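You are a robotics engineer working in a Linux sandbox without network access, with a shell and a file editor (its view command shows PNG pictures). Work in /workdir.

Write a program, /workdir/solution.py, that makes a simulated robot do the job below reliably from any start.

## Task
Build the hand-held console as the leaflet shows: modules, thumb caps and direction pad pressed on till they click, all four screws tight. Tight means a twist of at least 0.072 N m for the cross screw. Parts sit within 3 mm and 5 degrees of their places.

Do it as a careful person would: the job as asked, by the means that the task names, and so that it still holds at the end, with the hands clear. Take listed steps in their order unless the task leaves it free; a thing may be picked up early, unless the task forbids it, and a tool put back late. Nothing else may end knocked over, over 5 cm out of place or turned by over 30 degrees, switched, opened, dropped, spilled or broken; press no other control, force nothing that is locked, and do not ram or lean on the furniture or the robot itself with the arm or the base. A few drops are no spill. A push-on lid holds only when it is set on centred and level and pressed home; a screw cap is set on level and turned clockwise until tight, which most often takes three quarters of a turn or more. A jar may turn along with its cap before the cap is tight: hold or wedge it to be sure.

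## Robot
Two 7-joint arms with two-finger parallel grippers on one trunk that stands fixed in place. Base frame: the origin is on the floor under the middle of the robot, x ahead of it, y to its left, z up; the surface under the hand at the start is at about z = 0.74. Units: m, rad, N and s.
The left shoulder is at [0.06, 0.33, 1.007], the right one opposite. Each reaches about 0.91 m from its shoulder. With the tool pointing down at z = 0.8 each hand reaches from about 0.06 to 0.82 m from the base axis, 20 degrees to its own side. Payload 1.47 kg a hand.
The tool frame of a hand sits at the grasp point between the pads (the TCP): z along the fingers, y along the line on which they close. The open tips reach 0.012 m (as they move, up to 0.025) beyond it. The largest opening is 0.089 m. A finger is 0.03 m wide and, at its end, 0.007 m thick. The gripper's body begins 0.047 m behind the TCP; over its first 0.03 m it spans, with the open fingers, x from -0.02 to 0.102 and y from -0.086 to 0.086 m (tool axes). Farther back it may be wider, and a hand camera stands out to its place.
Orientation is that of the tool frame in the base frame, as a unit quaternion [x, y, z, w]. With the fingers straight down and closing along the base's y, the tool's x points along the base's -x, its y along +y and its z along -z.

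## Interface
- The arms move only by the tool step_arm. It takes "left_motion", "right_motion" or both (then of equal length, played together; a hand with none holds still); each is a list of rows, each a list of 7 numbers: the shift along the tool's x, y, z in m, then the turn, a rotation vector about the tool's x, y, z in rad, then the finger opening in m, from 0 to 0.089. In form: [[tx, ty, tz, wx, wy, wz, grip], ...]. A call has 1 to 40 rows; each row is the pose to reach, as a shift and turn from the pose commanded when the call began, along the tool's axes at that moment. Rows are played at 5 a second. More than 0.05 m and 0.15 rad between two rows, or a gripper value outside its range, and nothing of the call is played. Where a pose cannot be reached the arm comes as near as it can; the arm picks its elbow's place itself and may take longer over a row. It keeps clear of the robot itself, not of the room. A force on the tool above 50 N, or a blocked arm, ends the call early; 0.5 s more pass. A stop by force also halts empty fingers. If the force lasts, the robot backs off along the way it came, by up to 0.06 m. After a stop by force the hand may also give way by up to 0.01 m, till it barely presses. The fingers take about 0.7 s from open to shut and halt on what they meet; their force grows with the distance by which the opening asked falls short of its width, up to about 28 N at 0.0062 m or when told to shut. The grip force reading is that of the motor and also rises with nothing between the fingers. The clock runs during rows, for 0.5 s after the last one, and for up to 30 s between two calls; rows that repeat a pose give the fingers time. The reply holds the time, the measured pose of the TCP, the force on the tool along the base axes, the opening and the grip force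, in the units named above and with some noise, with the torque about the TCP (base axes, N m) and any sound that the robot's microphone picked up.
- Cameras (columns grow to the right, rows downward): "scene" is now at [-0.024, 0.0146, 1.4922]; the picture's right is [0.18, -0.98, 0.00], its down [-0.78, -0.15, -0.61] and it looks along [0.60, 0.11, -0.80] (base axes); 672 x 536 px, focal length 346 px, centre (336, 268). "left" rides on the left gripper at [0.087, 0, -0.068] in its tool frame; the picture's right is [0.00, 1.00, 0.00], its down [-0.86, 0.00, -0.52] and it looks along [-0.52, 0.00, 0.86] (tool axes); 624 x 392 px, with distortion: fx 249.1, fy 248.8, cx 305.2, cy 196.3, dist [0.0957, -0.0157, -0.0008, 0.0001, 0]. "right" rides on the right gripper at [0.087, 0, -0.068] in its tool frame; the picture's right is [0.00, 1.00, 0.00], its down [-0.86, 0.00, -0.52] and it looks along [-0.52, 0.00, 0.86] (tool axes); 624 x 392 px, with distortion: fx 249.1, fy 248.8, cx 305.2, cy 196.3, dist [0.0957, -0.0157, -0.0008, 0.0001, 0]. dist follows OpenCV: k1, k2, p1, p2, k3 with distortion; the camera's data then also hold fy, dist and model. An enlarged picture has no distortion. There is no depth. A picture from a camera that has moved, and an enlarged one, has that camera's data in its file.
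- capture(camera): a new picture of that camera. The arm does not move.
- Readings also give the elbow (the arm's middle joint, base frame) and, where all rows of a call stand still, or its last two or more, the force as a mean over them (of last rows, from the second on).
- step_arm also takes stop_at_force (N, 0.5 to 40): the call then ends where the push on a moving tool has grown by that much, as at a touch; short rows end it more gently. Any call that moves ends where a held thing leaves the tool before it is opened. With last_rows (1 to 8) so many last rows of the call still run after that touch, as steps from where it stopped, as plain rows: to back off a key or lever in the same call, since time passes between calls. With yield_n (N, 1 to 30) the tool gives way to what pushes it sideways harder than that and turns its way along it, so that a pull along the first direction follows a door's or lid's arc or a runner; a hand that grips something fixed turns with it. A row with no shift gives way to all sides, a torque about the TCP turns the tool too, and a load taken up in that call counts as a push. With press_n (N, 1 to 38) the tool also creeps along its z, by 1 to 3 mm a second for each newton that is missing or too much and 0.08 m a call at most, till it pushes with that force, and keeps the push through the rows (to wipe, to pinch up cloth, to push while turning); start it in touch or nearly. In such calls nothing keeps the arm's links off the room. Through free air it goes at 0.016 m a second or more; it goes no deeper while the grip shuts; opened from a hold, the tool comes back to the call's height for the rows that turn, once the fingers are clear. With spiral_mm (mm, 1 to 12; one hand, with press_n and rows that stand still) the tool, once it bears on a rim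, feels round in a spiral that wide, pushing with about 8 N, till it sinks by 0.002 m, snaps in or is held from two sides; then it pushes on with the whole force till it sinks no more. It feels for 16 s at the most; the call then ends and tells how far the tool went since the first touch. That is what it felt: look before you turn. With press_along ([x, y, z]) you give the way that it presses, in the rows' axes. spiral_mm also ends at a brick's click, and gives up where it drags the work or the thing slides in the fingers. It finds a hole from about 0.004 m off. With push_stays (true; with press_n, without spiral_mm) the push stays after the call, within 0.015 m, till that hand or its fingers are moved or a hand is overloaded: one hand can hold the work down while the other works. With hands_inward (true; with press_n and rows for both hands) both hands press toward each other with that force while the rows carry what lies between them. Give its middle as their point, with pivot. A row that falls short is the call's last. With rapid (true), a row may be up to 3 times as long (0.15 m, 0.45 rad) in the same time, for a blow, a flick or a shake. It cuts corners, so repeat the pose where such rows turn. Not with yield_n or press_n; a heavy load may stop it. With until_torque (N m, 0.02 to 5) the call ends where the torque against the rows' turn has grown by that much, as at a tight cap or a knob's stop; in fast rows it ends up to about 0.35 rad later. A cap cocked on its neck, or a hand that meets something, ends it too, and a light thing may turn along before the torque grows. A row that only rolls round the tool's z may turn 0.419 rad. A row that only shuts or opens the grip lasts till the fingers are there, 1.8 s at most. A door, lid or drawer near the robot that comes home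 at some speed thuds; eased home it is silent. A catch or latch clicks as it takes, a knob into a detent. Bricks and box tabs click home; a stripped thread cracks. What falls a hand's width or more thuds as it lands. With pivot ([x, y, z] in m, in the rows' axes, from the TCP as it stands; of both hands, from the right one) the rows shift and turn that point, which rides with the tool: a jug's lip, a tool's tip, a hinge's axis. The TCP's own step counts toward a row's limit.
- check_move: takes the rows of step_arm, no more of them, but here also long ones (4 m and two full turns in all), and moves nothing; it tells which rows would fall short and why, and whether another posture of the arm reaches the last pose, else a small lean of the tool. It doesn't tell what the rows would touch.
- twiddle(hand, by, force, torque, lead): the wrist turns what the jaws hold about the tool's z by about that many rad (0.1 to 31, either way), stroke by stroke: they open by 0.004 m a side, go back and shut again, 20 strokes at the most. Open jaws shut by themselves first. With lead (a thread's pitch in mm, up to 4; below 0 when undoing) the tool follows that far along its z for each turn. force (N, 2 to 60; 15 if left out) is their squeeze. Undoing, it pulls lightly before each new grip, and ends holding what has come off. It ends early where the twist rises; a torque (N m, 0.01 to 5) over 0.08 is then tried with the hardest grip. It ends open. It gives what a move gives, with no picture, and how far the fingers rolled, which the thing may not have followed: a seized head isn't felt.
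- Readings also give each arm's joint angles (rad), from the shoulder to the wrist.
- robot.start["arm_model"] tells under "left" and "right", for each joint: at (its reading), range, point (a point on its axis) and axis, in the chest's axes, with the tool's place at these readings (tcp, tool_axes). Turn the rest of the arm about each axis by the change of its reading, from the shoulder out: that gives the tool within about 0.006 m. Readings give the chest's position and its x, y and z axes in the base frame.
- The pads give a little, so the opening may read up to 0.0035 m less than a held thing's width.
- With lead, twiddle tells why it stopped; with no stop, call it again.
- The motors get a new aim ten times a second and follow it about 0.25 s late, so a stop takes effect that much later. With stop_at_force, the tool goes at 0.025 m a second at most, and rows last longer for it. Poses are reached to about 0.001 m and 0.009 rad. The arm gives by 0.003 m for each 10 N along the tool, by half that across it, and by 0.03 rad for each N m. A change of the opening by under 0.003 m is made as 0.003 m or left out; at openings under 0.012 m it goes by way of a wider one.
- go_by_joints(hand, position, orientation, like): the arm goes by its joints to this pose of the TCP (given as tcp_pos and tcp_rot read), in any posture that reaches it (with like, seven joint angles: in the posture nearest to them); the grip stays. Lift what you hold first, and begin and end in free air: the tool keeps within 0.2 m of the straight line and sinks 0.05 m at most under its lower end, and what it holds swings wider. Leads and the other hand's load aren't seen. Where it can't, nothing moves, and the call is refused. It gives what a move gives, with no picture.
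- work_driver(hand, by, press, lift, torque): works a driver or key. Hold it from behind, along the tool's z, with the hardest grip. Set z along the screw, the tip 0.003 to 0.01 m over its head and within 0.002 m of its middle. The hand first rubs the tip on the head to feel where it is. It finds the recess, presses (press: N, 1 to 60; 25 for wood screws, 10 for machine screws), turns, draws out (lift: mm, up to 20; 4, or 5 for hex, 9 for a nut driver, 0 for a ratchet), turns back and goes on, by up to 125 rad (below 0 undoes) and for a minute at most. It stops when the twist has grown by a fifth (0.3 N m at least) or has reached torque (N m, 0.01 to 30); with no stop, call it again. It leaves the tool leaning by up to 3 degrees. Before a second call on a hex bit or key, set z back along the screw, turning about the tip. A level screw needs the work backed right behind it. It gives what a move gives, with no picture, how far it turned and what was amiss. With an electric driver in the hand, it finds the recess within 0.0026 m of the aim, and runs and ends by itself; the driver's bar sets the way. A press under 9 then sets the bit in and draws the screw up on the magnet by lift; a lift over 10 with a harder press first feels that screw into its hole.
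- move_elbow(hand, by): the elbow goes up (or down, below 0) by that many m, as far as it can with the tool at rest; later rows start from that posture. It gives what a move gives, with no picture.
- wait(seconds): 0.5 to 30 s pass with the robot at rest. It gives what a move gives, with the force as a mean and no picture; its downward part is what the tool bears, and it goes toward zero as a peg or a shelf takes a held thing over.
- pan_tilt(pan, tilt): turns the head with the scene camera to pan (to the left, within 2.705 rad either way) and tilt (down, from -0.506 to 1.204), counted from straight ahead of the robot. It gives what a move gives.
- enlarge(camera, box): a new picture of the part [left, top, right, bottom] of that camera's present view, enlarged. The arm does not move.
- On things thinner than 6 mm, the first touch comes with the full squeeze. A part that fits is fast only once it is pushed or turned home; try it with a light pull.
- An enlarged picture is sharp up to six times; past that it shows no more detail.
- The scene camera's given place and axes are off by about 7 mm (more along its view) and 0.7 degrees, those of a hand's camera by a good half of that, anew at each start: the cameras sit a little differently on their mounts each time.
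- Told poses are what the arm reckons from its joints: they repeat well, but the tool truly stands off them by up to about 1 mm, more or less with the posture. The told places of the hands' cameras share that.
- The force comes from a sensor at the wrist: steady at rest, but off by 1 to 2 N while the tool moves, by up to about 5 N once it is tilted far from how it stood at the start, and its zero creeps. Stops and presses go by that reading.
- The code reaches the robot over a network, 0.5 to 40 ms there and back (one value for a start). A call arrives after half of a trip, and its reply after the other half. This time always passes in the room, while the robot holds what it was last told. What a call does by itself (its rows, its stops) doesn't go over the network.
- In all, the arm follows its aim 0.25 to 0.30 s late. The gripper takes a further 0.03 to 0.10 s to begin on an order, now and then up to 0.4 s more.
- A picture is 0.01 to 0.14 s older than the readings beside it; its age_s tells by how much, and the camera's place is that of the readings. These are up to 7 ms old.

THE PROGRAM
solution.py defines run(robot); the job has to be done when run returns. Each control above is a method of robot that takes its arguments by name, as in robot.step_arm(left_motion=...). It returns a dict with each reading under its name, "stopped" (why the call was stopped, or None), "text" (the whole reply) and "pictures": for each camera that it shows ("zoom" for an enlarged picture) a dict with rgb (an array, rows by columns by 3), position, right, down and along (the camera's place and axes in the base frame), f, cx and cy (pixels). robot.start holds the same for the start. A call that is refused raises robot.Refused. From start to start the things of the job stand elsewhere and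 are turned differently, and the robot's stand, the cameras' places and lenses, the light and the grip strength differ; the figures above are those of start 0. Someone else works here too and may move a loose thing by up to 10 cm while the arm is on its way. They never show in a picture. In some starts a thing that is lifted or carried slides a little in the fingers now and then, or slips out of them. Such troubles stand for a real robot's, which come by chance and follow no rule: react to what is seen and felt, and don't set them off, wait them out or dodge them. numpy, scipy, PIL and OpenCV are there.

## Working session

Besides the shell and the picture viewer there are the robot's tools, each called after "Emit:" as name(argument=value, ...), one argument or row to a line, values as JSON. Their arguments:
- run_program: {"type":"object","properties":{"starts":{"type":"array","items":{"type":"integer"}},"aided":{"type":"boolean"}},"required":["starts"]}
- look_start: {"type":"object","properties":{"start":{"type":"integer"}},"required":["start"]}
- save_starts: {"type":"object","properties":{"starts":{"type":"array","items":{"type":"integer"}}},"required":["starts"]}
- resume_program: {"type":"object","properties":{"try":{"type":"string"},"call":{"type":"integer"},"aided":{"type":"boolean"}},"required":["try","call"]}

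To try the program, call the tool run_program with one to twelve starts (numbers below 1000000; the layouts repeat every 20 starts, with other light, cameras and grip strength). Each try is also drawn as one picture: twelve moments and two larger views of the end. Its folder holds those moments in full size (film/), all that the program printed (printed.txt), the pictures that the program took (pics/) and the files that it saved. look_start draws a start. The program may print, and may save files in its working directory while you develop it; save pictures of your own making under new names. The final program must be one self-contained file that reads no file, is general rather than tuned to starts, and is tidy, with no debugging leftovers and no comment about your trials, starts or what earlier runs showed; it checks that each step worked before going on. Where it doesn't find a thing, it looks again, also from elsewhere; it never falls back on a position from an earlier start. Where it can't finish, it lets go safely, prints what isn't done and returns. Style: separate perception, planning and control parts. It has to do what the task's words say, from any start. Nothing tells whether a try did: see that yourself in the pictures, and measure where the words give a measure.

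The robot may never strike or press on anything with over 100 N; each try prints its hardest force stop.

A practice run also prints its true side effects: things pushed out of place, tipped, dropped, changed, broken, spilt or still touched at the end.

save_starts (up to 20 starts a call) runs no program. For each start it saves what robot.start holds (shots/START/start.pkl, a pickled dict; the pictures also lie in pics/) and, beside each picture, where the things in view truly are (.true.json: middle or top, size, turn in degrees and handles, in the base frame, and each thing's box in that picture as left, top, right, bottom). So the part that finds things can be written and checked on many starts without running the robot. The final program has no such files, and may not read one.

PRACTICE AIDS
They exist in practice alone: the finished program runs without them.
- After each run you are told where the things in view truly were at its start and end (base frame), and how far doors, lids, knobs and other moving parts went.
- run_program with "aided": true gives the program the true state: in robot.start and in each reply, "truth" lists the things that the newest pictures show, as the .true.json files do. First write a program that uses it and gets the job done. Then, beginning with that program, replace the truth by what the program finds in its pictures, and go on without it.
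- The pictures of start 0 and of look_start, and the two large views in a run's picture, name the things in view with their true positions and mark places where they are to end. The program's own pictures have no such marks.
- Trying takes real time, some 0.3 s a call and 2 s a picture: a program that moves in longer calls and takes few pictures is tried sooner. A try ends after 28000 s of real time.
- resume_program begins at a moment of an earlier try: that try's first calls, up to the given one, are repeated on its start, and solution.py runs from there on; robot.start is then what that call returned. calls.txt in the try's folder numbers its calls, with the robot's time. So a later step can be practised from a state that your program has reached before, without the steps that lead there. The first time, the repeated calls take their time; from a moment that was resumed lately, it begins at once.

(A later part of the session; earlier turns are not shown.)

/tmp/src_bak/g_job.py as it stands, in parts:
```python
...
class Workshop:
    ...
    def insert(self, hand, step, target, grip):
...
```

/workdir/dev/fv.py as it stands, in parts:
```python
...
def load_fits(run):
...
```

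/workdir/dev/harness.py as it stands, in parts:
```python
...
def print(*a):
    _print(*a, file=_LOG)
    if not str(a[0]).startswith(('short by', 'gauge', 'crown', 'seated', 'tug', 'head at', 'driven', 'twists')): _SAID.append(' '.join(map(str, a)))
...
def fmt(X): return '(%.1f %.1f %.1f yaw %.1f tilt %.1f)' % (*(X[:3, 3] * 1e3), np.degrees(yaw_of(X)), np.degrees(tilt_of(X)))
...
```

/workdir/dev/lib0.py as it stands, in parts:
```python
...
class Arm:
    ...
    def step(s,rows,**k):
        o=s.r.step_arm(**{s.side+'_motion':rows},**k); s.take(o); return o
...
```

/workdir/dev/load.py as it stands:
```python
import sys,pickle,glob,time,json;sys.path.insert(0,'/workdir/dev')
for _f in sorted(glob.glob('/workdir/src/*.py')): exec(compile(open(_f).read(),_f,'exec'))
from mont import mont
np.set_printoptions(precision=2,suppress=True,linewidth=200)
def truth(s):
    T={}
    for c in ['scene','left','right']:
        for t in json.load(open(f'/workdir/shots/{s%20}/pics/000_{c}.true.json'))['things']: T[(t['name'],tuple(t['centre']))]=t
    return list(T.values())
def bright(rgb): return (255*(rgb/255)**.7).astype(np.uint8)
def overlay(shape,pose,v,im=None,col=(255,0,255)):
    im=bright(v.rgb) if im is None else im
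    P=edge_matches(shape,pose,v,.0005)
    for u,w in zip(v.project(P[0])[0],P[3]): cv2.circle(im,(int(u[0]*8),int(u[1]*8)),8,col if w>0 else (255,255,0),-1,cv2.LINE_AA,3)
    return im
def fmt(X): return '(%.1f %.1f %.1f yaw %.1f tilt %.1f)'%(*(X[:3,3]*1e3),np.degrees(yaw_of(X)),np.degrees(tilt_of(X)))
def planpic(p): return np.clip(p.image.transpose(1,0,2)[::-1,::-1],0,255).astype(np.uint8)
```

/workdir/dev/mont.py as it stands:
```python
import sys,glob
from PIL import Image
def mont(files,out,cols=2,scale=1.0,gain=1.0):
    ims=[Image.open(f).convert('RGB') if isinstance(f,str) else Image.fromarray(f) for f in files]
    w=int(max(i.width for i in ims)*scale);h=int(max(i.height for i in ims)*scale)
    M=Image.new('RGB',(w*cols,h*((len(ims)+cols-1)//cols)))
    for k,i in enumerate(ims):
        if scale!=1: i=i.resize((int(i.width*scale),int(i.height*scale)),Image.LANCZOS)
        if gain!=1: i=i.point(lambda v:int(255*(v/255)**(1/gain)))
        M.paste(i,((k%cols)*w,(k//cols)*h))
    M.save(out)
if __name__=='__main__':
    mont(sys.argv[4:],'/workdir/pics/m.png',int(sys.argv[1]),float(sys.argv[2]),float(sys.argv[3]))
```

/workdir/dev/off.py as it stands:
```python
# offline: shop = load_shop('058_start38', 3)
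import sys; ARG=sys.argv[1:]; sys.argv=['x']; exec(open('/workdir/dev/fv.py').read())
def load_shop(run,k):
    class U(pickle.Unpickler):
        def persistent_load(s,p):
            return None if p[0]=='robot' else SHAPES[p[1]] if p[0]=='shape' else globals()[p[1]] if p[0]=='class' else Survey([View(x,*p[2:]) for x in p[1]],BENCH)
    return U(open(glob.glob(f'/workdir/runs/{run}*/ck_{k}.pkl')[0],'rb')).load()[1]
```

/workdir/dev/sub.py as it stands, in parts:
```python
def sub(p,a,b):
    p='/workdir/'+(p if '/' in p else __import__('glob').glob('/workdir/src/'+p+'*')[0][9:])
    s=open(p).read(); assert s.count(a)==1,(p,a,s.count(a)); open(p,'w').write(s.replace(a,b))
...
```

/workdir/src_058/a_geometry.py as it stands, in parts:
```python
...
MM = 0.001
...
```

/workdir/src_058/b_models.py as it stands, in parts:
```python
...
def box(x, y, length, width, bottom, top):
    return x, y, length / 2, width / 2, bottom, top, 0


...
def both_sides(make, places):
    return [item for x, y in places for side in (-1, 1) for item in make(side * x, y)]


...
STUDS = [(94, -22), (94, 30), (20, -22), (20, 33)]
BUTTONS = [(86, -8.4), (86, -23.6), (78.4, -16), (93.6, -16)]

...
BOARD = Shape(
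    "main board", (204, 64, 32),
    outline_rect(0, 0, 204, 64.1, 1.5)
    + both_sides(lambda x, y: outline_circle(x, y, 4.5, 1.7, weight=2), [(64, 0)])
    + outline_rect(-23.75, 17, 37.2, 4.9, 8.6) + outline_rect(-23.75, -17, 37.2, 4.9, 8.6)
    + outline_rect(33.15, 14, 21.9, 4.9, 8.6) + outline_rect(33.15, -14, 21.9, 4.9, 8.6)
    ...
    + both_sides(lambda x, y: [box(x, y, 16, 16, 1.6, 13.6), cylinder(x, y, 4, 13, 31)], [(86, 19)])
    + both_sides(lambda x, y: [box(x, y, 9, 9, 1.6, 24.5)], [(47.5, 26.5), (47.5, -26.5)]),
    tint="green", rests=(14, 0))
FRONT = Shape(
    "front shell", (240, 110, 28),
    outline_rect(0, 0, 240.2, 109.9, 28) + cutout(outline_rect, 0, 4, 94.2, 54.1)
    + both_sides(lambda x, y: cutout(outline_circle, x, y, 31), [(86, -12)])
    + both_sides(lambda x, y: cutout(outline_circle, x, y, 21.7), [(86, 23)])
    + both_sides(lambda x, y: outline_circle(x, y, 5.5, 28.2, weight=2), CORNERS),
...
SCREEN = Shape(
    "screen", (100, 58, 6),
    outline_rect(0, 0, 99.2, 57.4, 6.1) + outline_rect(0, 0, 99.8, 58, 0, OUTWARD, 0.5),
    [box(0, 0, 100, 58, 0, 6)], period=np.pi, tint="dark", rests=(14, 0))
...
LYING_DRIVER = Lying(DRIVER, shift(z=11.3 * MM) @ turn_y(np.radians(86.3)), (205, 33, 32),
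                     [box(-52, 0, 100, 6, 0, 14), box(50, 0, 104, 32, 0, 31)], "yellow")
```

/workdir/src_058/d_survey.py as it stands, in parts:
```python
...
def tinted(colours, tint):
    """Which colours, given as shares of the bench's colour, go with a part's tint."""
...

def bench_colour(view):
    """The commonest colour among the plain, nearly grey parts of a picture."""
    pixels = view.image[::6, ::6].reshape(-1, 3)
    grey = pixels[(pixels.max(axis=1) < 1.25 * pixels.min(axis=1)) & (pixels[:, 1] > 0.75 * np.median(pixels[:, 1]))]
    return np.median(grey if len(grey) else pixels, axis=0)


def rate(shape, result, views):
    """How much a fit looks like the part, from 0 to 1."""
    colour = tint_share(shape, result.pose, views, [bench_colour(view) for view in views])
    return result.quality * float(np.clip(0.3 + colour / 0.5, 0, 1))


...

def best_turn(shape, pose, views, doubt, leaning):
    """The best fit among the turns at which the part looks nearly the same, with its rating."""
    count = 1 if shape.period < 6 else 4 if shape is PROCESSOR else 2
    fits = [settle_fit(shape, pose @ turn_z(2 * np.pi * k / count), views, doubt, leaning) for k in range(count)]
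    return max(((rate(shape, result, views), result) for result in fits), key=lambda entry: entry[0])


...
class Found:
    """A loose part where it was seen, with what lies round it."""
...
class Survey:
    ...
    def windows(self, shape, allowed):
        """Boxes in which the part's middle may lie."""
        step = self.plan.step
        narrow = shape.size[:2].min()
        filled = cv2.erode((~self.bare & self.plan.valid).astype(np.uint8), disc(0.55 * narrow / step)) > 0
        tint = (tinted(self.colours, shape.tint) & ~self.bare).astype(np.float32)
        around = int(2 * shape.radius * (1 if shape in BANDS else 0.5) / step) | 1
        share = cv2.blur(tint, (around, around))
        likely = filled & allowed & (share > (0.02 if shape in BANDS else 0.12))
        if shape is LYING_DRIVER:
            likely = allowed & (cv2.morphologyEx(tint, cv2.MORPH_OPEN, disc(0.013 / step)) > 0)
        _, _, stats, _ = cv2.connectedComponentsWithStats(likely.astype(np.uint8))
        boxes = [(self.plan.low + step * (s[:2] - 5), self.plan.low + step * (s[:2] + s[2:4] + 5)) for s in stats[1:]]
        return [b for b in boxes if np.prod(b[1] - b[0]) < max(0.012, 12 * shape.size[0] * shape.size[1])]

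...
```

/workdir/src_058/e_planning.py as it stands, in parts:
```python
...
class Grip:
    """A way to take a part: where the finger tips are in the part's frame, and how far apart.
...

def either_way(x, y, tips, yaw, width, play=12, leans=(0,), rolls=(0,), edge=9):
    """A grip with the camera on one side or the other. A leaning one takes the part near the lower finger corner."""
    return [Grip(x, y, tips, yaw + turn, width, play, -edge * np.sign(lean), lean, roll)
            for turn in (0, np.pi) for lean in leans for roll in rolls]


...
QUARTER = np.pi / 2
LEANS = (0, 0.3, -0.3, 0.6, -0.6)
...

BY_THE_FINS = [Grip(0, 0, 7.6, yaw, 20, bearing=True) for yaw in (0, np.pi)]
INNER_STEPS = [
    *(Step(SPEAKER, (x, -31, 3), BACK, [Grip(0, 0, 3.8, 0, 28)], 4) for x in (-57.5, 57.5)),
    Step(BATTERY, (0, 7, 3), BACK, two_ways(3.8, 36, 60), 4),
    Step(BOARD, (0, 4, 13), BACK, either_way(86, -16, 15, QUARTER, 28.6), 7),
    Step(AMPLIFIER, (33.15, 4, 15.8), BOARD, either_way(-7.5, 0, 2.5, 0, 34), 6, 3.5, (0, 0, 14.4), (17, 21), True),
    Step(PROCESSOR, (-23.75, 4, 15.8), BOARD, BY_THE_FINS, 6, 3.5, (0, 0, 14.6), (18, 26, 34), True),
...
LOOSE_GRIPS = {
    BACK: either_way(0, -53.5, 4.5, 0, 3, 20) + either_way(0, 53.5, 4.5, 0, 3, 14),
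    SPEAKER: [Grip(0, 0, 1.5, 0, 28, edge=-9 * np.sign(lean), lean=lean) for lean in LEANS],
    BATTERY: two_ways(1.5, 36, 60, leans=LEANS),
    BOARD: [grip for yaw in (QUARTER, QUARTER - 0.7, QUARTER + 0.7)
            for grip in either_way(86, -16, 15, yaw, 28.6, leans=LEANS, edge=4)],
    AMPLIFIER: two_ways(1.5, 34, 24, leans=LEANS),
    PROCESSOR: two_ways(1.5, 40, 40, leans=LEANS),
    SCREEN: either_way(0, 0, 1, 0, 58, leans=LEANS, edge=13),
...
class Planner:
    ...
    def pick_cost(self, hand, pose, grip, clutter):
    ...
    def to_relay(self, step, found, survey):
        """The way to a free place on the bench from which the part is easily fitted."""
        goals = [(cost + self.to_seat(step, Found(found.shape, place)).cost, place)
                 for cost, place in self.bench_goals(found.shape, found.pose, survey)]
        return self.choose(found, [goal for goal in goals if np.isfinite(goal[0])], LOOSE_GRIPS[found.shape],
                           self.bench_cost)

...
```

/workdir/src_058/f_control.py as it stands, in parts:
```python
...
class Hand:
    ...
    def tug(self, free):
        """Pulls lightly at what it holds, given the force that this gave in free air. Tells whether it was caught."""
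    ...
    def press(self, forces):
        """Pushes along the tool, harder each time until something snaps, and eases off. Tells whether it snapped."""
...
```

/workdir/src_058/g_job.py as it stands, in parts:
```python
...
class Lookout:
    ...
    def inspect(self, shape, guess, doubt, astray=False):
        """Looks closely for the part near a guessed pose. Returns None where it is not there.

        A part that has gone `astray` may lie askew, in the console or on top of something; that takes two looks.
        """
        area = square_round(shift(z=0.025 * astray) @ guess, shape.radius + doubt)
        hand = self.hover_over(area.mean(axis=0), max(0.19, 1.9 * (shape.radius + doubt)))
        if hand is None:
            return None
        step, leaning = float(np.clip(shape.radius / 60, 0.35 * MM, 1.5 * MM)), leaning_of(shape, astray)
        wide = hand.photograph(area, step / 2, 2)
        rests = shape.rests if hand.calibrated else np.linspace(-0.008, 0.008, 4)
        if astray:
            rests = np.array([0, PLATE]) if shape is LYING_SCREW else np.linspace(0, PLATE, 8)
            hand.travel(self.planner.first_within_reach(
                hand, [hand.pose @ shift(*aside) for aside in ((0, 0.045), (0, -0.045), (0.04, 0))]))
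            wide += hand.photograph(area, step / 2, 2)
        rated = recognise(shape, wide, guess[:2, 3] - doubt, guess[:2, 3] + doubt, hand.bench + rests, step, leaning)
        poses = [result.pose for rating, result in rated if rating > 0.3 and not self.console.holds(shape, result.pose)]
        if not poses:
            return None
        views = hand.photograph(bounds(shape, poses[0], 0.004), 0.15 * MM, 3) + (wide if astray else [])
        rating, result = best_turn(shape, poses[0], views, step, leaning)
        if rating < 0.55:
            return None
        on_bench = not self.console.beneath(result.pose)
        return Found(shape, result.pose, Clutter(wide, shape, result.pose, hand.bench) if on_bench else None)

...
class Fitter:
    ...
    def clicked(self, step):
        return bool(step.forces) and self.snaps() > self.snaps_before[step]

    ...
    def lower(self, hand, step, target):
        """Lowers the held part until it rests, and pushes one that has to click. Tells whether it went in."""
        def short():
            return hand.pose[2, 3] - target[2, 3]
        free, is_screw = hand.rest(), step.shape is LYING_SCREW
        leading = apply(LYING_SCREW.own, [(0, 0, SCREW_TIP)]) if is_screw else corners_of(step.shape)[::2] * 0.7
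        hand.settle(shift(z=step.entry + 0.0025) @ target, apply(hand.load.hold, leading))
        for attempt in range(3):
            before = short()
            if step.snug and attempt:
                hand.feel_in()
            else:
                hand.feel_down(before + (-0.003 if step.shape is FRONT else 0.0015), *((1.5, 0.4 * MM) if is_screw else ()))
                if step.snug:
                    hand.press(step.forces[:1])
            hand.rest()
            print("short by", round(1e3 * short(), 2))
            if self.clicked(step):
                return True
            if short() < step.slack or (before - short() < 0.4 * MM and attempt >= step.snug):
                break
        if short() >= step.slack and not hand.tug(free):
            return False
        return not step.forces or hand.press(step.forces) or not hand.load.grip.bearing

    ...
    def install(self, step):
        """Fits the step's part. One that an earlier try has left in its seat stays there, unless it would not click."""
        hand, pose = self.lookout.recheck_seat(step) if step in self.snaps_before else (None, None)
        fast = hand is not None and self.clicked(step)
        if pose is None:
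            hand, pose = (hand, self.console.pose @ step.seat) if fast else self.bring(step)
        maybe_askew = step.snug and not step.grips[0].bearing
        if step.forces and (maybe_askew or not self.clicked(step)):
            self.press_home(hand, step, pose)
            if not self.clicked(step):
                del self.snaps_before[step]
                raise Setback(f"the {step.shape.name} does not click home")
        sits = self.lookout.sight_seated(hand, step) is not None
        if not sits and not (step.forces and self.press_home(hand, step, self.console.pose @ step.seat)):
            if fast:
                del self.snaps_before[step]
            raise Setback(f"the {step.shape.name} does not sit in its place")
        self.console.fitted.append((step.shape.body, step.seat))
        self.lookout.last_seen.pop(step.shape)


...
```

View /workdir/runs/058_start36/film.png

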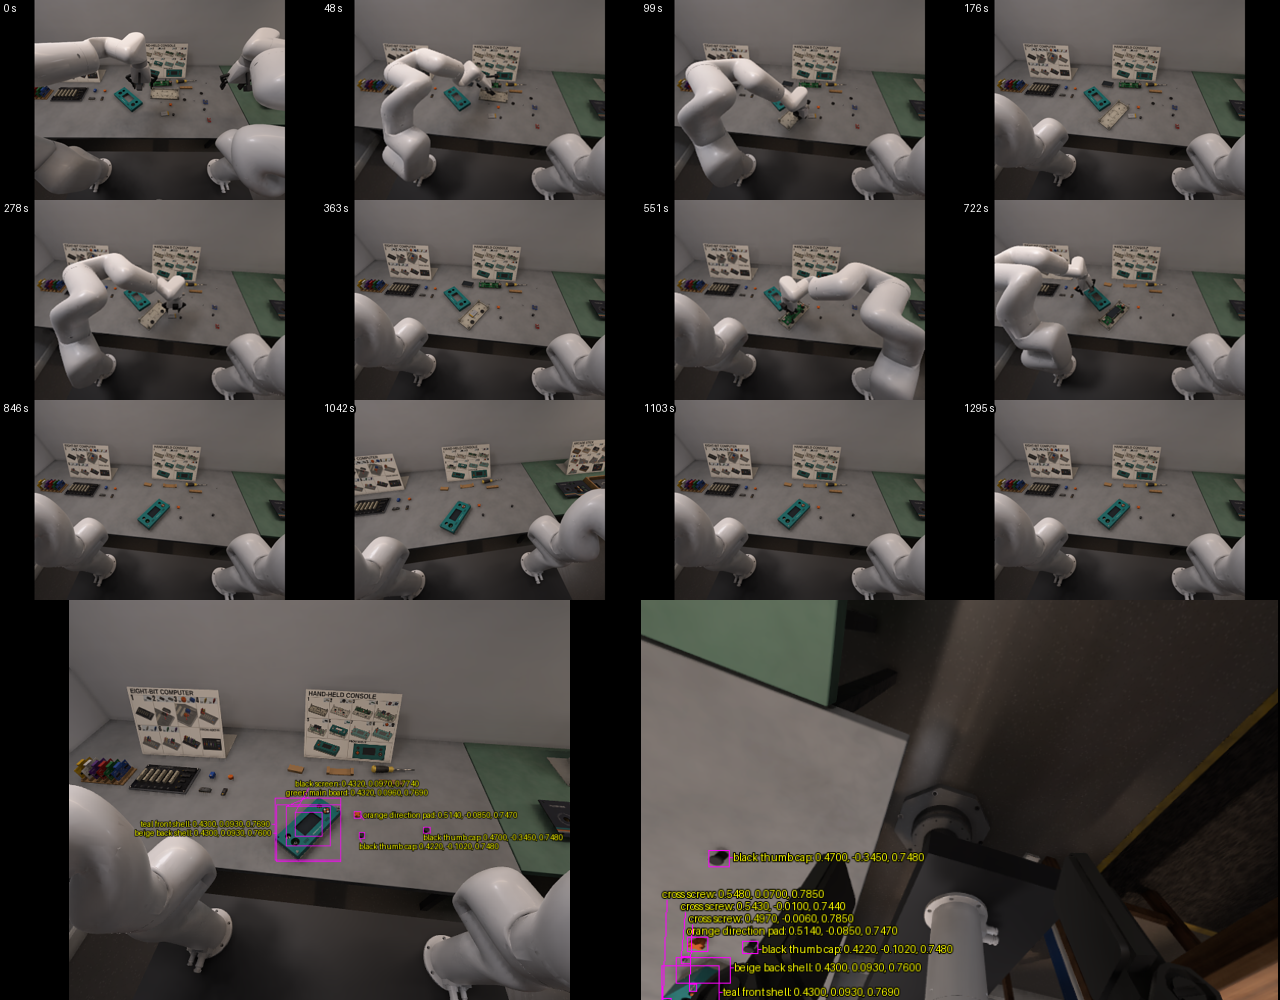

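```bash
cd /workdir && ./ln 058_start20 151 350 210 | grep -v "^ #[0-9]* t[0-9]* go_b" | cut -c1-190 | head -120
```

```text
TASK 2 fit the speaker
> install speaker [252s]
> bring speaker [252s]
> fetch speaker [252s]
> find speaker [252s]
> find_on_bench speaker [252s]
> candidates speaker [252s]
> inspect speaker (669.3 -202.8 739.9 yaw 0.0 tilt 0.2) [254s]
 recognise speaker [137, 138] (665.4 -199.8 738.9 yaw 0.0) q0.95 s96 rating 0.95 moved 
 best_turn speaker [139] (665.4 -200.0 738.8 yaw -0.0) q0.97 s58 rating 0.97 moved [-0.06 -0.13 -0.13 0.25 -0.22 0.]
> to_seat way 0.20 right w28 slant 0.00 to (541.1 50.1 741.9 yaw -2.0 tilt 0.1)
> pick speaker way 0.20 right w28 slant 0.00 to (541.1 50.1 741.9 yaw -2.0 tilt 0.1) [258s]
 #141 t160 step r 2x[0 40.] p [640.3 -158.6 819.5] F [0. -0.3 0.] M [40. 0. 10.] w40.0 g0 
 track speaker [142] (665.5 -200.3 738.8 yaw -60.0) q0.97 s58 moved [0.38 -0.08 -0.03 0.29 -0.49 -0.]
 #143 t161 step r 1x[-0.03 0.01 -11.52 0. 0. 0. 40.] p [640.5 -158.6 831.1] F [0.1 0.1 0.2] M [-10. 10. 10.] w40.0 g0 
 #144 t162 step r 2x[49.12 -0.16 -0.03 0.55 3.07 -3.08 40.] p [665.2 -200.8 831.1] F [0. 0.1 0.4] M [-10. 0. 0.] w40.0 g0 
 #145 t164 step r 5x[0.08 0.13 45.79 -0.07 1.68 -0.59 40.] sf5 p [665.2 -200.7 784.6] F [0. 0. 0.2] M [0. 0. 10.] w40.0 g0 
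 settle_fit speaker [142, 146] (665.6 -200.4 739.0 yaw -60.0 tilt 0.4) q0.93 s111 moved [0.11 0.07 0.26 0.66 -5.86 -0.]
 settle_fit speaker [146] (665.7 -200.3 738.9 yaw -60.0 tilt 0.3) q0.91 s54 moved [-0.11 0.1 -0.12 0.31 0.51 0.]
 #147 t167 step r 11x[0.02 -0.07 16.27 1.03 6.3 0.95 40.] sf3.5 p [665.4 -200.9 768.6] F [0.2 -0.2 0.2] M [40. 40. 10.] w40.0 g0 
 #148 t168 step r 5x[0 20.] p [665.3 -200.9 768.6] F [0.2 -0.3 0.3] M [50. 40. 10.] w27.6 g28 
 #149 t170 step r 4x[0.04 -0.01 -6. 0. 0. 0. 20.] sf8 p [665.3 -200.7 774.5] F [-0.1 -0.2 -0.2] M [30. -10. 20.] w27.6 g27 
 #150 t171 step r 5x[0.39 -0.14 -61.01 0. 0. 0. 20.] p [665. -200.9 835.9] F [0. -0.3 0.2] M [40. 0. 20.] w27.6 g0 
> offer right speaker (57.5 -31.0 3.0 yaw 90.0) [265s]
setback: the speaker slipped out of the fingers
> take_stock [266s]
> clear_hands [266s]
 #152 t174 step r 2x[0 28.4] p [512. 26.4 836.2] F [0.1 -0.1 0.2] M [20. 20. 20.] w28.4 g0 
 #153 t175 step r 5x[0. 0. -12. 0. 0. 0. 28.4] p [512. 26.2 848.1] F [0. -0.2 0.2] M [20. 10. 10.] w28.4 g0 
> look_over_bench [266s]
 #158 t183 pan_ r [-1.19 -0.33 0. 2.28 -0. 1.2 0.01] {'pan': 0.1, 'tilt': 0.88} p [200.4 -679.6 1001.7] F [0.1 -0.5 0.2] M [70. 20. 10.] w28.4 g0 
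 head [1.06 2.16 3.78 -5.56 -0.48 4.47] 3
> find_console [277s]
 track back shell [170, 171] (573.0 107.5 740.2 yaw -92.0 tilt 0.1) q0.91 s649 moved [-3.54 1.26 1.41 1.4 -0.63 20.15]
> install speaker [282s]
> recheck_seat speaker [282s]
 #173 t193 step l 1x[5.15 0. -14.2 -0.51 -1.44 -0.74 89.] p [521.6 104. 836.9] F [0.4 0. 0.1] M [0. 50. -20.] w88.8 g0 
 #176 t194 step l 3x[-65.66 0.52 -9.56 -0.65 -0.35 -0.5 89.] p [499.4 164.2 822.1] F [0.5 -0.1 0.1] M [10. 60. -30.] w88.8 g0 
 track back shell [174, 175, 177, 178] (572.9 107.7 740.2 yaw -92.0 tilt 0.5) q0.82 s155 moved [-0.22 -0.07 -0.02 2.54 8.48 -0.29]
 seated_fit speaker [174, 175, 177, 178] (540.0 51.2 742.0 yaw -92.0 tilt 1.5) q0.48 s104 moved [0.1 0.1 -0.56 -9.88 16.12 -0.01]
seated speaker [0.1 0.1 -0.56 -9.88 16.12 -0.01] 0.48
> bring speaker [287s]
> fetch speaker [287s]
> find speaker [287s]
> find_again speaker (510.9 27.2 806.0 yaw -9.5 tilt 0.4) [287s]
> inspect speaker (510.9 27.2 740.0 yaw -9.5) [287s]
 #179 t196 step l 3x[77.99 31.7 16.26 -22.82 2.39 61.92 89.] p [495.9 79.8 834.7] F [-0.1 0. 0.4] M [0. -30. 0.] w88.8 g0 
 recognise speaker [180, 181] (538.8 48.2 739.9 yaw -0.0) q0.51 s45 rating 0.16 moved 
> inspect speaker (510.9 27.2 740.0 yaw -9.5) [289s]
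 #185 t200 step l 2x[-0.01 45.11 -0.11 -0.2 0.91 -0.21 89.] p [439.4 20.6 860.1] F [0.2 0. -0.1] M [0. 20. -10.] w88.8 g0 
 recognise speaker [183, 184, 186, 187] (537.8 47.3 749.8 yaw -0.1 tilt 6.8) q0.41 s95 rating 0.19 moved 
> search_console speaker [295s]
> inspect speaker (572.9 107.7 740.2 yaw -92.0 tilt 0.5) [295s]
 #191 t204 step l 2x[-0.13 45.38 -0.09 1.77 -1.31 0.76 89.] p [503.2 88. 860.3] F [0.4 0. 0.2] M [0. 60. -10.] w88.8 g0 
 recognise speaker [189, 190, 192, 193] (544.7 160.0 749.2 yaw -1.0 tilt 12.8) q0.60 s72 rating 0.60 moved 
 best_turn speaker [194, 189, 190, 192, 193] (546.7 148.1 772.0 yaw -0.0 tilt 12.5) q0.36 s65 rating 0.36 moved [0.01 0. 0.12 1.26 5.72 0.]
> inspect speaker (575.6 185.6 740.8 yaw -92.0 tilt 0.5) [305s]
 #195 t208 step l 4x[-25.81 -110.79 -10.3 47.79 0.98 -128.96 89.] p [522.1 199.5 860.9] F [0.3 0.2 0.2] M [-30. 40. -10.] w88.8 g0 
 #198 t209 step l 2x[0.09 45.43 0.14 -0.81 -0.87 1.42 89.] p [510. 156. 861.3] F [0.6 -0.3 0.2] M [30. 100. 0.] w88.8 g0 
 recognise speaker [196, 197, 199, 200] (545.0 166.8 745.7 yaw -0.0 tilt 3.4) q0.67 s104 rating 0.67 moved 
> inspect speaker (570.2 29.7 739.5 yaw -92.0 tilt 0.5) [312s]
 #201 t213 step l 4x[35.38 92.16 15.44 -93.94 0.41 241.17 89.] p [522.9 57.7 859.2] F [0.6 0.9 0.2] M [-100. 70. -40.] w88.8 g0 
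 #204 t214 step l 2x[0.23 44.26 0.05 -2.83 -1.39 -2.87 89.] p [500. 18.7 859.8] F [0.4 0.1 0.5] M [10. 60. -10.] w88.8 g0 
 recognise speaker [202, 203, 205, 206] (540.9 44.7 749.2 yaw -0.7 tilt 8.7) q0.38 s46 rating 0.20 moved 
> look_over_bench [319s]
 #209 t220 pan_ r [-1.19 -0.33 0. 2.28 -0. 1.2 0.01] {'pan': 0.1, 'tilt': 0.88} p [200.5 -679.8 1001.2] F [0.4 0. 0.2] M [10. 70. 10.] w28.4 g0 
 head [1.06 2.16 3.78 -5.56 -0.48 4.47] 3
> find_on_bench speaker [329s]
> candidates speaker [329s]
> inspect speaker (422.6 132.3 740.0 yaw 0.0) [331s]
 recognise speaker [221, 222] (418.0 123.3 740.5 yaw -0.0) q0.30 s28 rating 0.19 moved 
> inspect speaker (412.1 -239.1 740.0 yaw 0.0 tilt 0.1) [335s]
 #227 t239 step r 2x[0 89.] p [393.5 -187.3 835.7] F [0.7 -0.6 -0.4] M [60. 90. -20.] w88.8 g0 
 recognise speaker [228, 229] (410.3 -234.8 738.8 yaw -0.0) q0.18 s19 rating 0.18 moved 
> inspect speaker (590.7 -219.8 740.2 yaw 0.0 tilt 0.2) [341s]
 recognise speaker [231, 232] (589.3 -214.5 738.8 yaw 0.0) q0.24 s25 rating 0.24 moved 
> look_over_bench [344s]
 #235 t247 pan_ r [-1.19 -0.34 0. 2.28 0. 1.19 0.01] {'pan': -0.15, 'tilt': 0.88} p [200. -680.1 1001.4] F [0.3 0. -0.1] M [0. 40. 20.] w88.8 g0 
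 head [1.06 2.16 3.78 -5.56 -0.48 4.47] 3
> candidates speaker [356s]
> inspect speaker (524.8 -9.7 740.0 yaw 0.0) [360s]
 recognise speaker [248, 249] (528.3 -7.5 738.9 yaw -0.0) q0.15 s17 rating 0.15 moved 
> inspect speaker (435.1 114.9 740.0 yaw -0.0) [364s]
 recognise speaker [255, 256] (428.9 113.9 739.8 yaw 0.0) q0.37 s37 rating 0.28 moved 
> inspect speaker (494.0 339.8 740.0 yaw -0.0 tilt 0.1) [370s]
 recognise speaker [258, 259] (475.5 324.1 740.4 yaw -0.0) q0.46 s39 rating 0.46 moved 
 best_turn speaker [260] (475.4 324.2 740.3 yaw -0.0) q0.41 s25 rating 0.35 moved [-0.15 0.1 -0.09 0.01 -0. -0.]
> look_over_bench [372s]
 #263 t275 pan_ r [-1.19 -0.33 0. 2.28 -0. 1.2 0.01] {'pan': 0.35, 'tilt': 0.88} p [199.4 -679.7 1001.4] F [0.3 0. 0.1] M [-10. 60. 10.] w88.8 g0 
 head [1.06 2.16 3.78 -5.56 -0.48 4.47] 3
> candidates speaker [383s]
> inspect speaker (615.1 -12.7 740.0 yaw 0.0) [386s]
 recognise speaker [273, 274] (610.7 15.2 740.1 yaw -0.0) q0.30 s24 rating 0.22 moved 
> inspect speaker (786.0 59.8 739.8 yaw 0.0 tilt 0.1) [389s]
 recognise speaker [276, 277] (802.6 71.0 740.7 yaw -0.0) q0.22 s22 rating 0.12 moved 
> inspect speaker (785.6 22.0 739.9 yaw 0.0 tilt 0.1) [391s]
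 #278 t284 step l 2x[12.37 33.84 4.44 -14.09 -0.7 39.86 89.] p [735.2 42.8 836.3] F [0.2 0. 0.5] M [10. 60. -10.] w88.8 g0 
 recognise speaker [279, 280] (777.2 44.0 740.0 yaw 0.0) q0.14 s12 rating 0.04 moved 
> look_over_bench [393s]
 #285 t293 pan_ r [-1.19 -0.33 0. 2.28 -0. 1.2 0.01] {'pan': 0.1, 'tilt': 0.88} p [199.4 -679.6 1001.4] F [0.2 -0.1 0.2] M [0. 30. 10.] w88.8 g0 
 head [1.06 2.16 3.78 -5.56 -0.48 4.47] 3
> search_console speaker [404s]
> inspect speaker (572.9 107.7 740.2 yaw -92.0 tilt 0.5) [404s]
 #299 t301 step l 2x[-0. 45.02 -0.04 0.82 -0.6 -1.57 89.] p [503.8 88.1 861.1] F [0.4 -0.2 0.5] M [30. 90. -10.] w88.8 g0 
 recognise speaker [297, 298, 300, 301] (544.9 160.8 748.2 yaw -0.4 tilt 12.5) q0.63 s76 rating 0.63 moved 
 best_turn speaker [302, 297, 298, 300, 301] (549.4 152.0 776.8 yaw -0.1 tilt 15.2) q0.40 s71 rating 0.40 moved [-0.06 0.07 -0.39 -8.35 10.36 -0.03]
> inspect speaker (575.6 185.6 740.8 yaw -92.0 tilt 0.5) [412s]
 #303 t304 step l 4x[-25.63 -109.42 -10.19 48.97 0.76 -122.58 89.] p [522. 199.8 861.] F [0.2 0.1 0.] M [-20. 40. -10.] w88.8 g0 
 #306 t305 step l 2x[-0.2 44.58 -0.13 -4.02 1.71 2.64 89.] p [510.1 157.2 861.] F [-0.1 0.5 0.4] M [-60. 10. -30.] w88.8 g0 
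 recognise speaker [304, 305, 307, 308] (543.5 166.4 741.1 yaw 0.0 tilt 3.1) q0.72 s110 rating 0.72 moved 
> inspect speaker (570.2 29.7 739.5 yaw -92.0 tilt 0.5) [419s]
 #309 t308 step l 4x[36.26 92.09 16.08 -91.35 -3.11 236.55 89.] p [522.9 57.1 858.9] F [0.5 0.2 0.5] M [-20. 90. -20.] w88.8 g0 
 #312 t310 step l 2x[0.03 44.97 0.6 -0.74 -1.66 0.02 89.] p [499.7 18.1 859.] F [0.1 -0.2 0.5] M [30. 50. 0.] w88.8 g0 
 recognise speaker [310, 311, 313, 314] (540.0 69.2 741.8 yaw 1.0 tilt 10.6) q0.60 s71 rating 0.18 moved 
setback: no speaker is to be seen
> take_stock [427s]
> clear_hands [427s]
 #315 t312 step l 2x[0 89.] p [499.9 18.4 859.] F [0.4 -0.1 0.8] M [30. 100. -20.] w88.8 g0 
 #316 t314 step l 5x[0. 0. -12. 0. 0. 0. 89.] p [496.1 20.5 870.] F [0.3 -0.1 0.3] M [10. 60. -20.] w88.8 g0 
> look_over_bench [428s]
```

```bash
cd /workdir && python3 dev/fv.py 058_start20 174 177 186 310
```

```text
(no output)
```

View /workdir/pics/m.png

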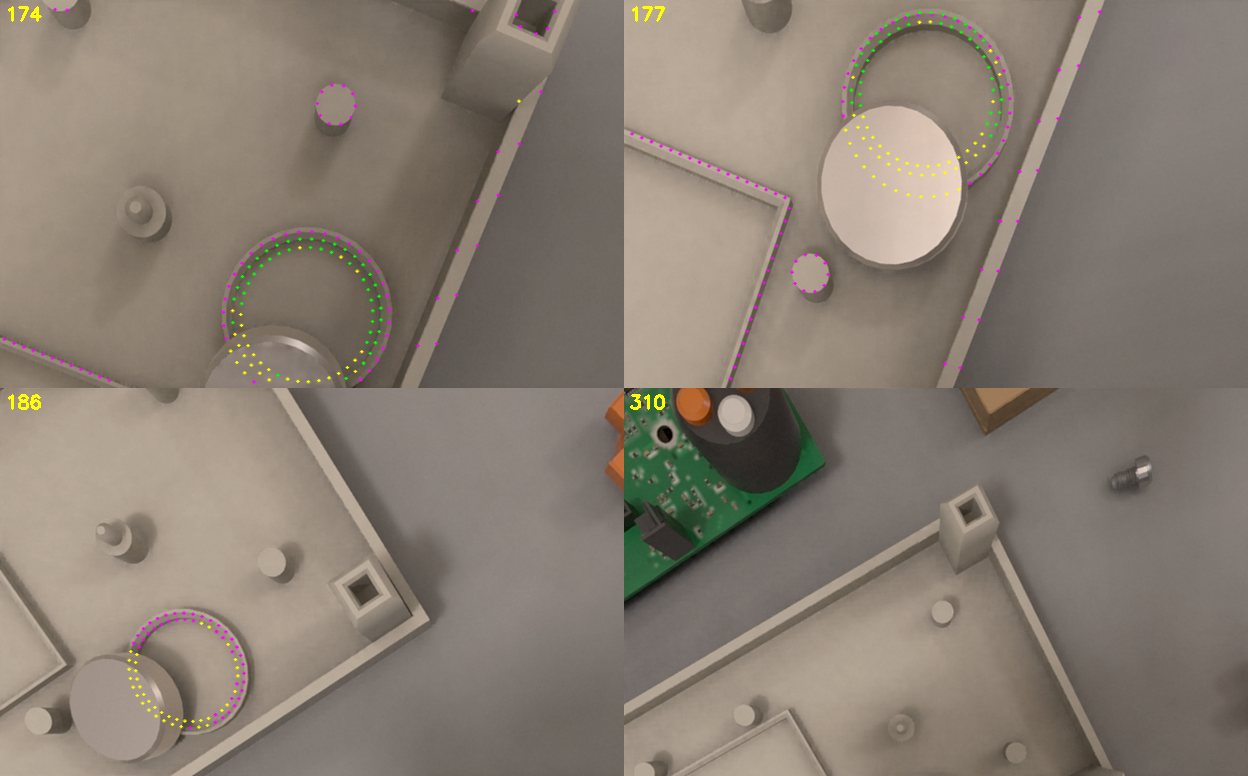

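```bash
cd /workdir && for d in runs/0[3-5]*; do if grep -q "slipped out" $d/log.txt 2>/dev/null; then echo "$d: $(grep "slipped out" $d/log.txt | sed 's/setback: the //; s/ slipped.*//' | tr '\n' ',') -> $(grep -h "^DONE\|^FAILED" $d/log.txt)"; fi; done; ls -d runs/0[3-5]* | wc -l
```

```text
runs/049_start2: screw, -> FAILED fit the screw
runs/049_start4: speaker,battery, -> DONE
runs/052_start26: battery, -> DONE
runs/057_start23: screwdriver,screwdriver, -> DONE
runs/058_start20: speaker, -> FAILED fit the speaker
runs/058_start36: battery, -> FAILED fit the screw
runs/058_start47: direction pad, -> DONE
51
```

```bash
cd /workdir && cat dev/mods.py; python3 dev/mods.py processor 058 2>&1 | cut -c1-220 | head -40
```

```text
import re,glob,sys
for d in sorted(sum((glob.glob('runs/%s*'%a) for a in sys.argv[2:]),[])):
    L=open(d+'/log.txt').read().split('\n')
    for i,l in enumerate(L):
        m=re.match(r'> lower \w+ (%s) module \(([-\d.]+) ([-\d.]+) ([-\d.]+)'%sys.argv[1],l)
        if not m: continue
        tx,ty,tz=map(float,m.groups()[1:]); out=[]
        for k in L[i+1:i+60]:
            if k.startswith('>') : break
            p=re.search(r' p \[([^\]]*)\] F \[([^\]]*)\].* w([\d.]+) g(\d+)',k)
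            if not p: continue
            x,y,z=map(float,p.group(1).split()); pn=re.search(r"press_n': (\d+)",k)
            tag='T' if 'STOP' in k else 'S' if 'spiral' in k else ('p'+pn.group(1) if pn and (int(pn.group(1))>15 or pn.group(1)=='1') else None)
            if tag: out.append('%s%s %.1f(%.1f,%.1f)'%(tag,'*' if 'snap' in k else '',z-tz,x-tx,y-ty)); g=p.group(4)
            elif 'snap' in k: out.append('*')
        rest=[k for k in L[i+1:i+90] if k.startswith(('crown','setback'))][:1]
        print(d[5:],'g'+g,' '.join(out),[r[:11] for r in rest])
058_start21 g28 T 7.5(0.9,1.4) p18* 1.1(1.4,1.9) p1 1.4(-0.4,0.1) []
058_start33 g17 T 6.7(0.4,-0.4) p18* 0.6(1.2,0.6) p1 0.8(-1.1,-1.0) ['setback: th']
058_start34 g21 T 6.2(-0.1,0.8) p18 5.2(1.1,1.6) p1 4.0(-0.6,-0.3) p18* 0.3(0.6,1.6) p1 0.3(-1.1,-0.3) []
058_start35 g21 T 5.6(1.4,-1.4) p18 4.4(2.2,-2.2) p1 4.7(1.1,-0.3) T* -0.4(2.1,-1.6) []
058_start36 g28 T 6.8(-0.4,-0.2) p18* 0.8(0.0,0.1) p1 0.9(-1.1,-1.3) []
058_start37 g28 T 6.9(0.6,1.1) p18 5.8(1.8,2.2) p1 3.8(0.7,0.9) p18* 1.0(1.1,1.7) p1 1.4(0.2,0.6) []
058_start39 g18 T 6.8(0.3,1.1) p18 5.0(1.7,1.9) p1 5.5(0.4,0.8) T* 1.4(-0.2,0.3) ['crown 0.327']
058_start47 g28 T 6.0(1.2,0.4) p18* -0.1(2.7,0.1) p1 0.2(0.4,0.5) []
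```

```bash
cd /workdir && grep -n "best_turn amplifier" runs/058_start22/log.txt runs/058_start34/log.txt | head -3 | cut -c1-150
```

```text
runs/058_start22/log.txt:319:    best_turn amplifier module [259] (628.8 45.5 737.9 yaw 79.7 tilt 0.5) q1.00 s108 rating 1.00 moved [-0.05 -0.02  0.09
runs/058_start22/log.txt:417:    best_turn amplifier module [352, 347, 348, 350, 351] (448.8 70.9 757.7 yaw -24.3 tilt 15.2) q0.63 s327 rating 0.63 mo
runs/058_start22/log.txt:471:    best_turn amplifier module [401] (382.8 -45.0 738.4 yaw 30.3 tilt 0.1) q0.66 s72 rating 0.66 moved [ 0.02 -0.    0.15
```

```bash
cd /workdir && python3 dev/fv.py 058_start22 259 352
```

```text
(no output)
```

View /workdir/pics/m.png

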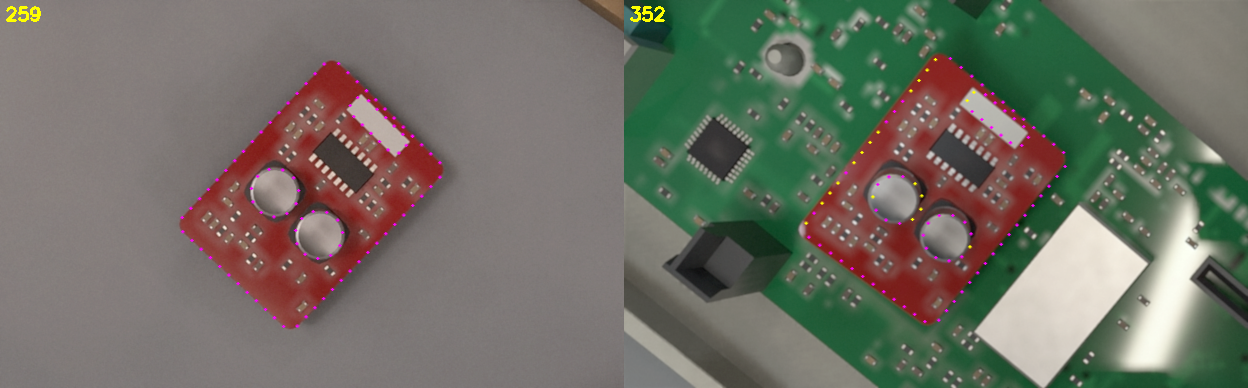

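```bash
cd /workdir && cat dev/sub.py && python3 - <<'E'
import sys; sys.path.insert(0,'dev')
from sub import *
# tint from the wide views
sub('d_','''def best_turn(shape, pose, views, doubt, leaning):
    """The best fit among the turns at which the part looks nearly the same, with its rating."""''',
'''def best_turn(shape, pose, views, wide, doubt, leaning):
    """The best fit among the turns at which the part looks nearly the same, with its rating.

    Colours are judged in the `wide` views, which also show the bench.
    """''')
sub('d_','''    return max(((rate(shape, result, views), result) for result in fits), key=lambda entry: entry[0])''',
'''    return max(((rate(shape, result, wide), result) for result in fits), key=lambda entry: entry[0])''')
sub('g_','best_turn(shape, poses[0], views, step, leaning)','best_turn(shape, poses[0], views, wide, step, leaning)')
# the front shell's window is no screen
sub('d_','''        if shape is LYING_DRIVER:
            likely = allowed''','''        if shape is SCREEN:
            likely &= ~enclosed(tinted(self.colours, FRONT.tint))
        if shape is LYING_DRIVER:
            likely = allowed''')
sub('d_','''def bench_colour(view):''','''def enclosed(mask):
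    """The mask with its holes filled."""
    outlines, _ = cv2.findContours(mask.astype(np.uint8), cv2.RETR_EXTERNAL, cv2.CHAIN_APPROX_SIMPLE)
    return cv2.drawContours(np.zeros(mask.shape, np.uint8), outlines, -1, 1, cv2.FILLED) > 0


def bench_colour(view):''')
# amplifier by its capacitors
sub('e_','''BY_THE_FINS = [Grip(0, 0, 7.6, yaw, 20, bearing=True) for yaw in (0, np.pi)]
''','''BY_THE_FINS = [Grip(0, 0, 7.6, yaw, 20, bearing=True) for yaw in (0, np.pi)]
BY_THE_CAPACITORS = [Grip(0, 3, 7.6, yaw, 6.9, bearing=True) for yaw in (0, np.pi)]
''')
sub('e_','either_way(-7.5, 0, 2.5, 0, 34), 6, 3.5, (0, 0, 14.4), (17, 21), True)','BY_THE_CAPACITORS, 6, 3.5, (0, 0, 14.4), (18, 26, 34), True)')
sub('g_','''        if short() >= step.slack and not hand.tug(free):
            return False
        return not step.forces or hand.press(step.forces) or not hand.load.grip.bearing''',
'''        if short() >= (step.entry - 1 * MM if step.snug else step.slack) and not hand.tug(free):
            return False
        return not step.forces or hand.press(step.forces) or not step.snug''')
sub('g_','''        maybe_askew = step.snug and not step.grips[0].bearing
        if step.forces and (maybe_askew or not self.clicked(step)):''','''        if step.forces and not self.clicked(step):''')
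# board by its posts
sub('e_','''            for grip in either_way(86, -16, 15, yaw, 28.6, leans=LEANS, edge=4)],''',
'''            for grip in either_way(86, -16, 15, yaw, 28.6, leans=LEANS, edge=4)]
    + [grip for x, y in SCREEN_POSTS for yaw in (0, QUARTER)
       for grip in either_way(x, y, 10.5, yaw, 9, leans=LEANS, risk=1.0)],''')
sub('e_','''def either_way(x, y, tips, yaw, width, play=12, leans=(0,), rolls=(0,), edge=9):''','''def either_way(x, y, tips, yaw, width, play=12, leans=(0,), edge=9, risk=0.0):''')
sub('e_','''    return [Grip(x, y, tips, yaw + turn, width, play, -edge * np.sign(lean), lean, roll)
            for turn in (0, np.pi) for lean in leans for roll in rolls]''','''    return [Grip(x, y, tips, yaw + turn, width, play, -edge * np.sign(lean), lean, risk=risk)
            for turn in (0, np.pi) for lean in leans]''')
sub('b_','''BUTTONS = [''','''SCREEN_POSTS = list(itertools.product((-47.5, 47.5), (-26.5, 26.5)))
BUTTONS = [''')
sub('b_','''    + both_sides(lambda x, y: [box(x, y, 9, 9, 1.6, 24.5)], [(47.5, 26.5), (47.5, -26.5)]),''','''    + [box(x, y, 9, 9, 1.6, 24.5) for x, y in SCREEN_POSTS],''')
E
grep -n "rolls" src/*.py; cat dev/load.py; grep -n "best_turn main\|to_seat\|to_relay" runs/058_start38/log.txt | tail -8 | cut -c1-160
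```

```text
def sub(p,a,b):
    p='/workdir/'+(p if '/' in p else __import__('glob').glob('/workdir/src/'+p+'*')[0][9:])
    s=open(p).read(); assert s.count(a)==1,(p,a,s.count(a)); open(p,'w').write(s.replace(a,b))
def between(p,a,b,new):
    p='/workdir/'+(p if '/' in p else __import__('glob').glob('/workdir/src/'+p+'*')[0][9:])
    s=open(p).read(); assert s.count(a)==1,(p,a,s.count(a)); i=s.index(a); j=s.index(b,i+1) if b else len(s); open(p,'w').write(s[:i]+new+s[j:])
import sys,pickle,glob,time,json;sys.path.insert(0,'/workdir/dev')
for _f in sorted(glob.glob('/workdir/src/*.py')): exec(compile(open(_f).read(),_f,'exec'))
from mont import mont
np.set_printoptions(precision=2,suppress=True,linewidth=200)
def truth(s):
    T={}
    for c in ['scene','left','right']:
        for t in json.load(open(f'/workdir/shots/{s%20}/pics/000_{c}.true.json'))['things']: T[(t['name'],tuple(t['centre']))]=t
    return list(T.values())
def bright(rgb): return (255*(rgb/255)**.7).astype(np.uint8)
def overlay(shape,pose,v,im=None,col=(255,0,255)):
    im=bright(v.rgb) if im is None else im
    P=edge_matches(shape,pose,v,.0005)
    for u,w in zip(v.project(P[0])[0],P[3]): cv2.circle(im,(int(u[0]*8),int(u[1]*8)),8,col if w>0 else (255,255,0),-1,cv2.LINE_AA,3)
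    return im
def fmt(X): return '(%.1f %.1f %.1f yaw %.1f tilt %.1f)'%(*(X[:3,3]*1e3),np.degrees(yaw_of(X)),np.degrees(tilt_of(X)))
def planpic(p): return np.clip(p.image.transpose(1,0,2)[::-1,::-1],0,255).astype(np.uint8)
341:> to_seat way inf 
347:> to_relay way inf 
369:    best_turn main board [335, 336] (804.5 85.5 753.6 yaw 83.8 tilt 17.8) q0.92 s721 rating 0.92 moved [ 0.08 -0.03  0.24  1.27  1.94 -1.  ]
370:> to_seat way inf 
376:> to_relay way inf 
398:    best_turn main board [368, 369] (804.6 85.3 753.7 yaw 83.8 tilt 17.8) q0.91 s715 rating 0.91 moved [ 0.07  0.07  0.19  2.03  2.95 -1.05]
399:> to_seat way inf 
405:> to_relay way inf 
```

```bash
cd /workdir && cat > /tmp/t1.py <<'E'
exec(open('/workdir/dev/off.py').read())
shop=load_shop('058_start38',3)
F,views=load_fits('058_start38')
e=[e for e in F if e[0]=='best_turn' and e[1]=='main board'][0]
pose=e[2]; print(fmt(pose), pose[:3,2])
P=shop.planner
t=time.time()
for h in shop.hands:
    r=[(P.pick_cost(h,pose,g,None),k,g) for k,g in enumerate(LOOSE_GRIPS[BOARD])]
    for c,k,g in sorted(r,key=lambda x:x[0])[:4]:
        T=pose@g.tool
        print(h.side,round(c,2),k,round(g.slant,2),g.width,T[:3,3],T[:3,2],T[:3,0])
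print(time.time()-t)
w=P.to_relay(INNER_STEPS[3],Found(BOARD,pose),shop.lookout.survey); print(w.cost,w.hand.side,w.grip.width,w.grip.slant,fmt(w.goal),time.time()-t)
E
python3 /tmp/t1.py
```

```text
(804.3 85.3 753.6 yaw 83.8 tilt 17.8) [0.31 0.02 0.95]
left 2.22 108 0.6 0.009000000000000001 [0.79 0.14 0.8 ] [ 0.28 -0.08 -0.96] [ 0.95 -0.09  0.29]
left 2.76 68 0.6 0.009000000000000001 [0.78 0.04 0.8 ] [ 0.28 -0.08 -0.96] [ 0.95 -0.09  0.29]
left 3.87 64 0.6 0.009000000000000001 [0.78 0.04 0.8 ] [ 0.28 -0.08 -0.96] [-0.95  0.09 -0.29]
left inf 0 0.0 0.0286 [0.84 0.17 0.78] [-0.31 -0.02 -0.95] [-0.95  0.12  0.3 ]
right inf 0 0.0 0.0286 [0.84 0.17 0.78] [-0.31 -0.02 -0.95] [-0.95  0.12  0.3 ]
right inf 1 0.3 0.0286 [0.84 0.17 0.78] [-0.57  0.02 -0.82] [-0.81  0.12  0.57]
right inf 2 0.3 0.0286 [0.84 0.17 0.79] [-0.01 -0.05 -1.  ] [-0.99  0.11  0.01]
right inf 3 0.6 0.0286 [0.85 0.17 0.78] [-0.79  0.05 -0.62] [-0.61  0.11  0.79]
0.16790246963500977
4.03949751261926 left 0.009000000000000001 0.6 (424.0 140.0 740.0 yaw 30.0 tilt 0.0) 0.726707935333252
```

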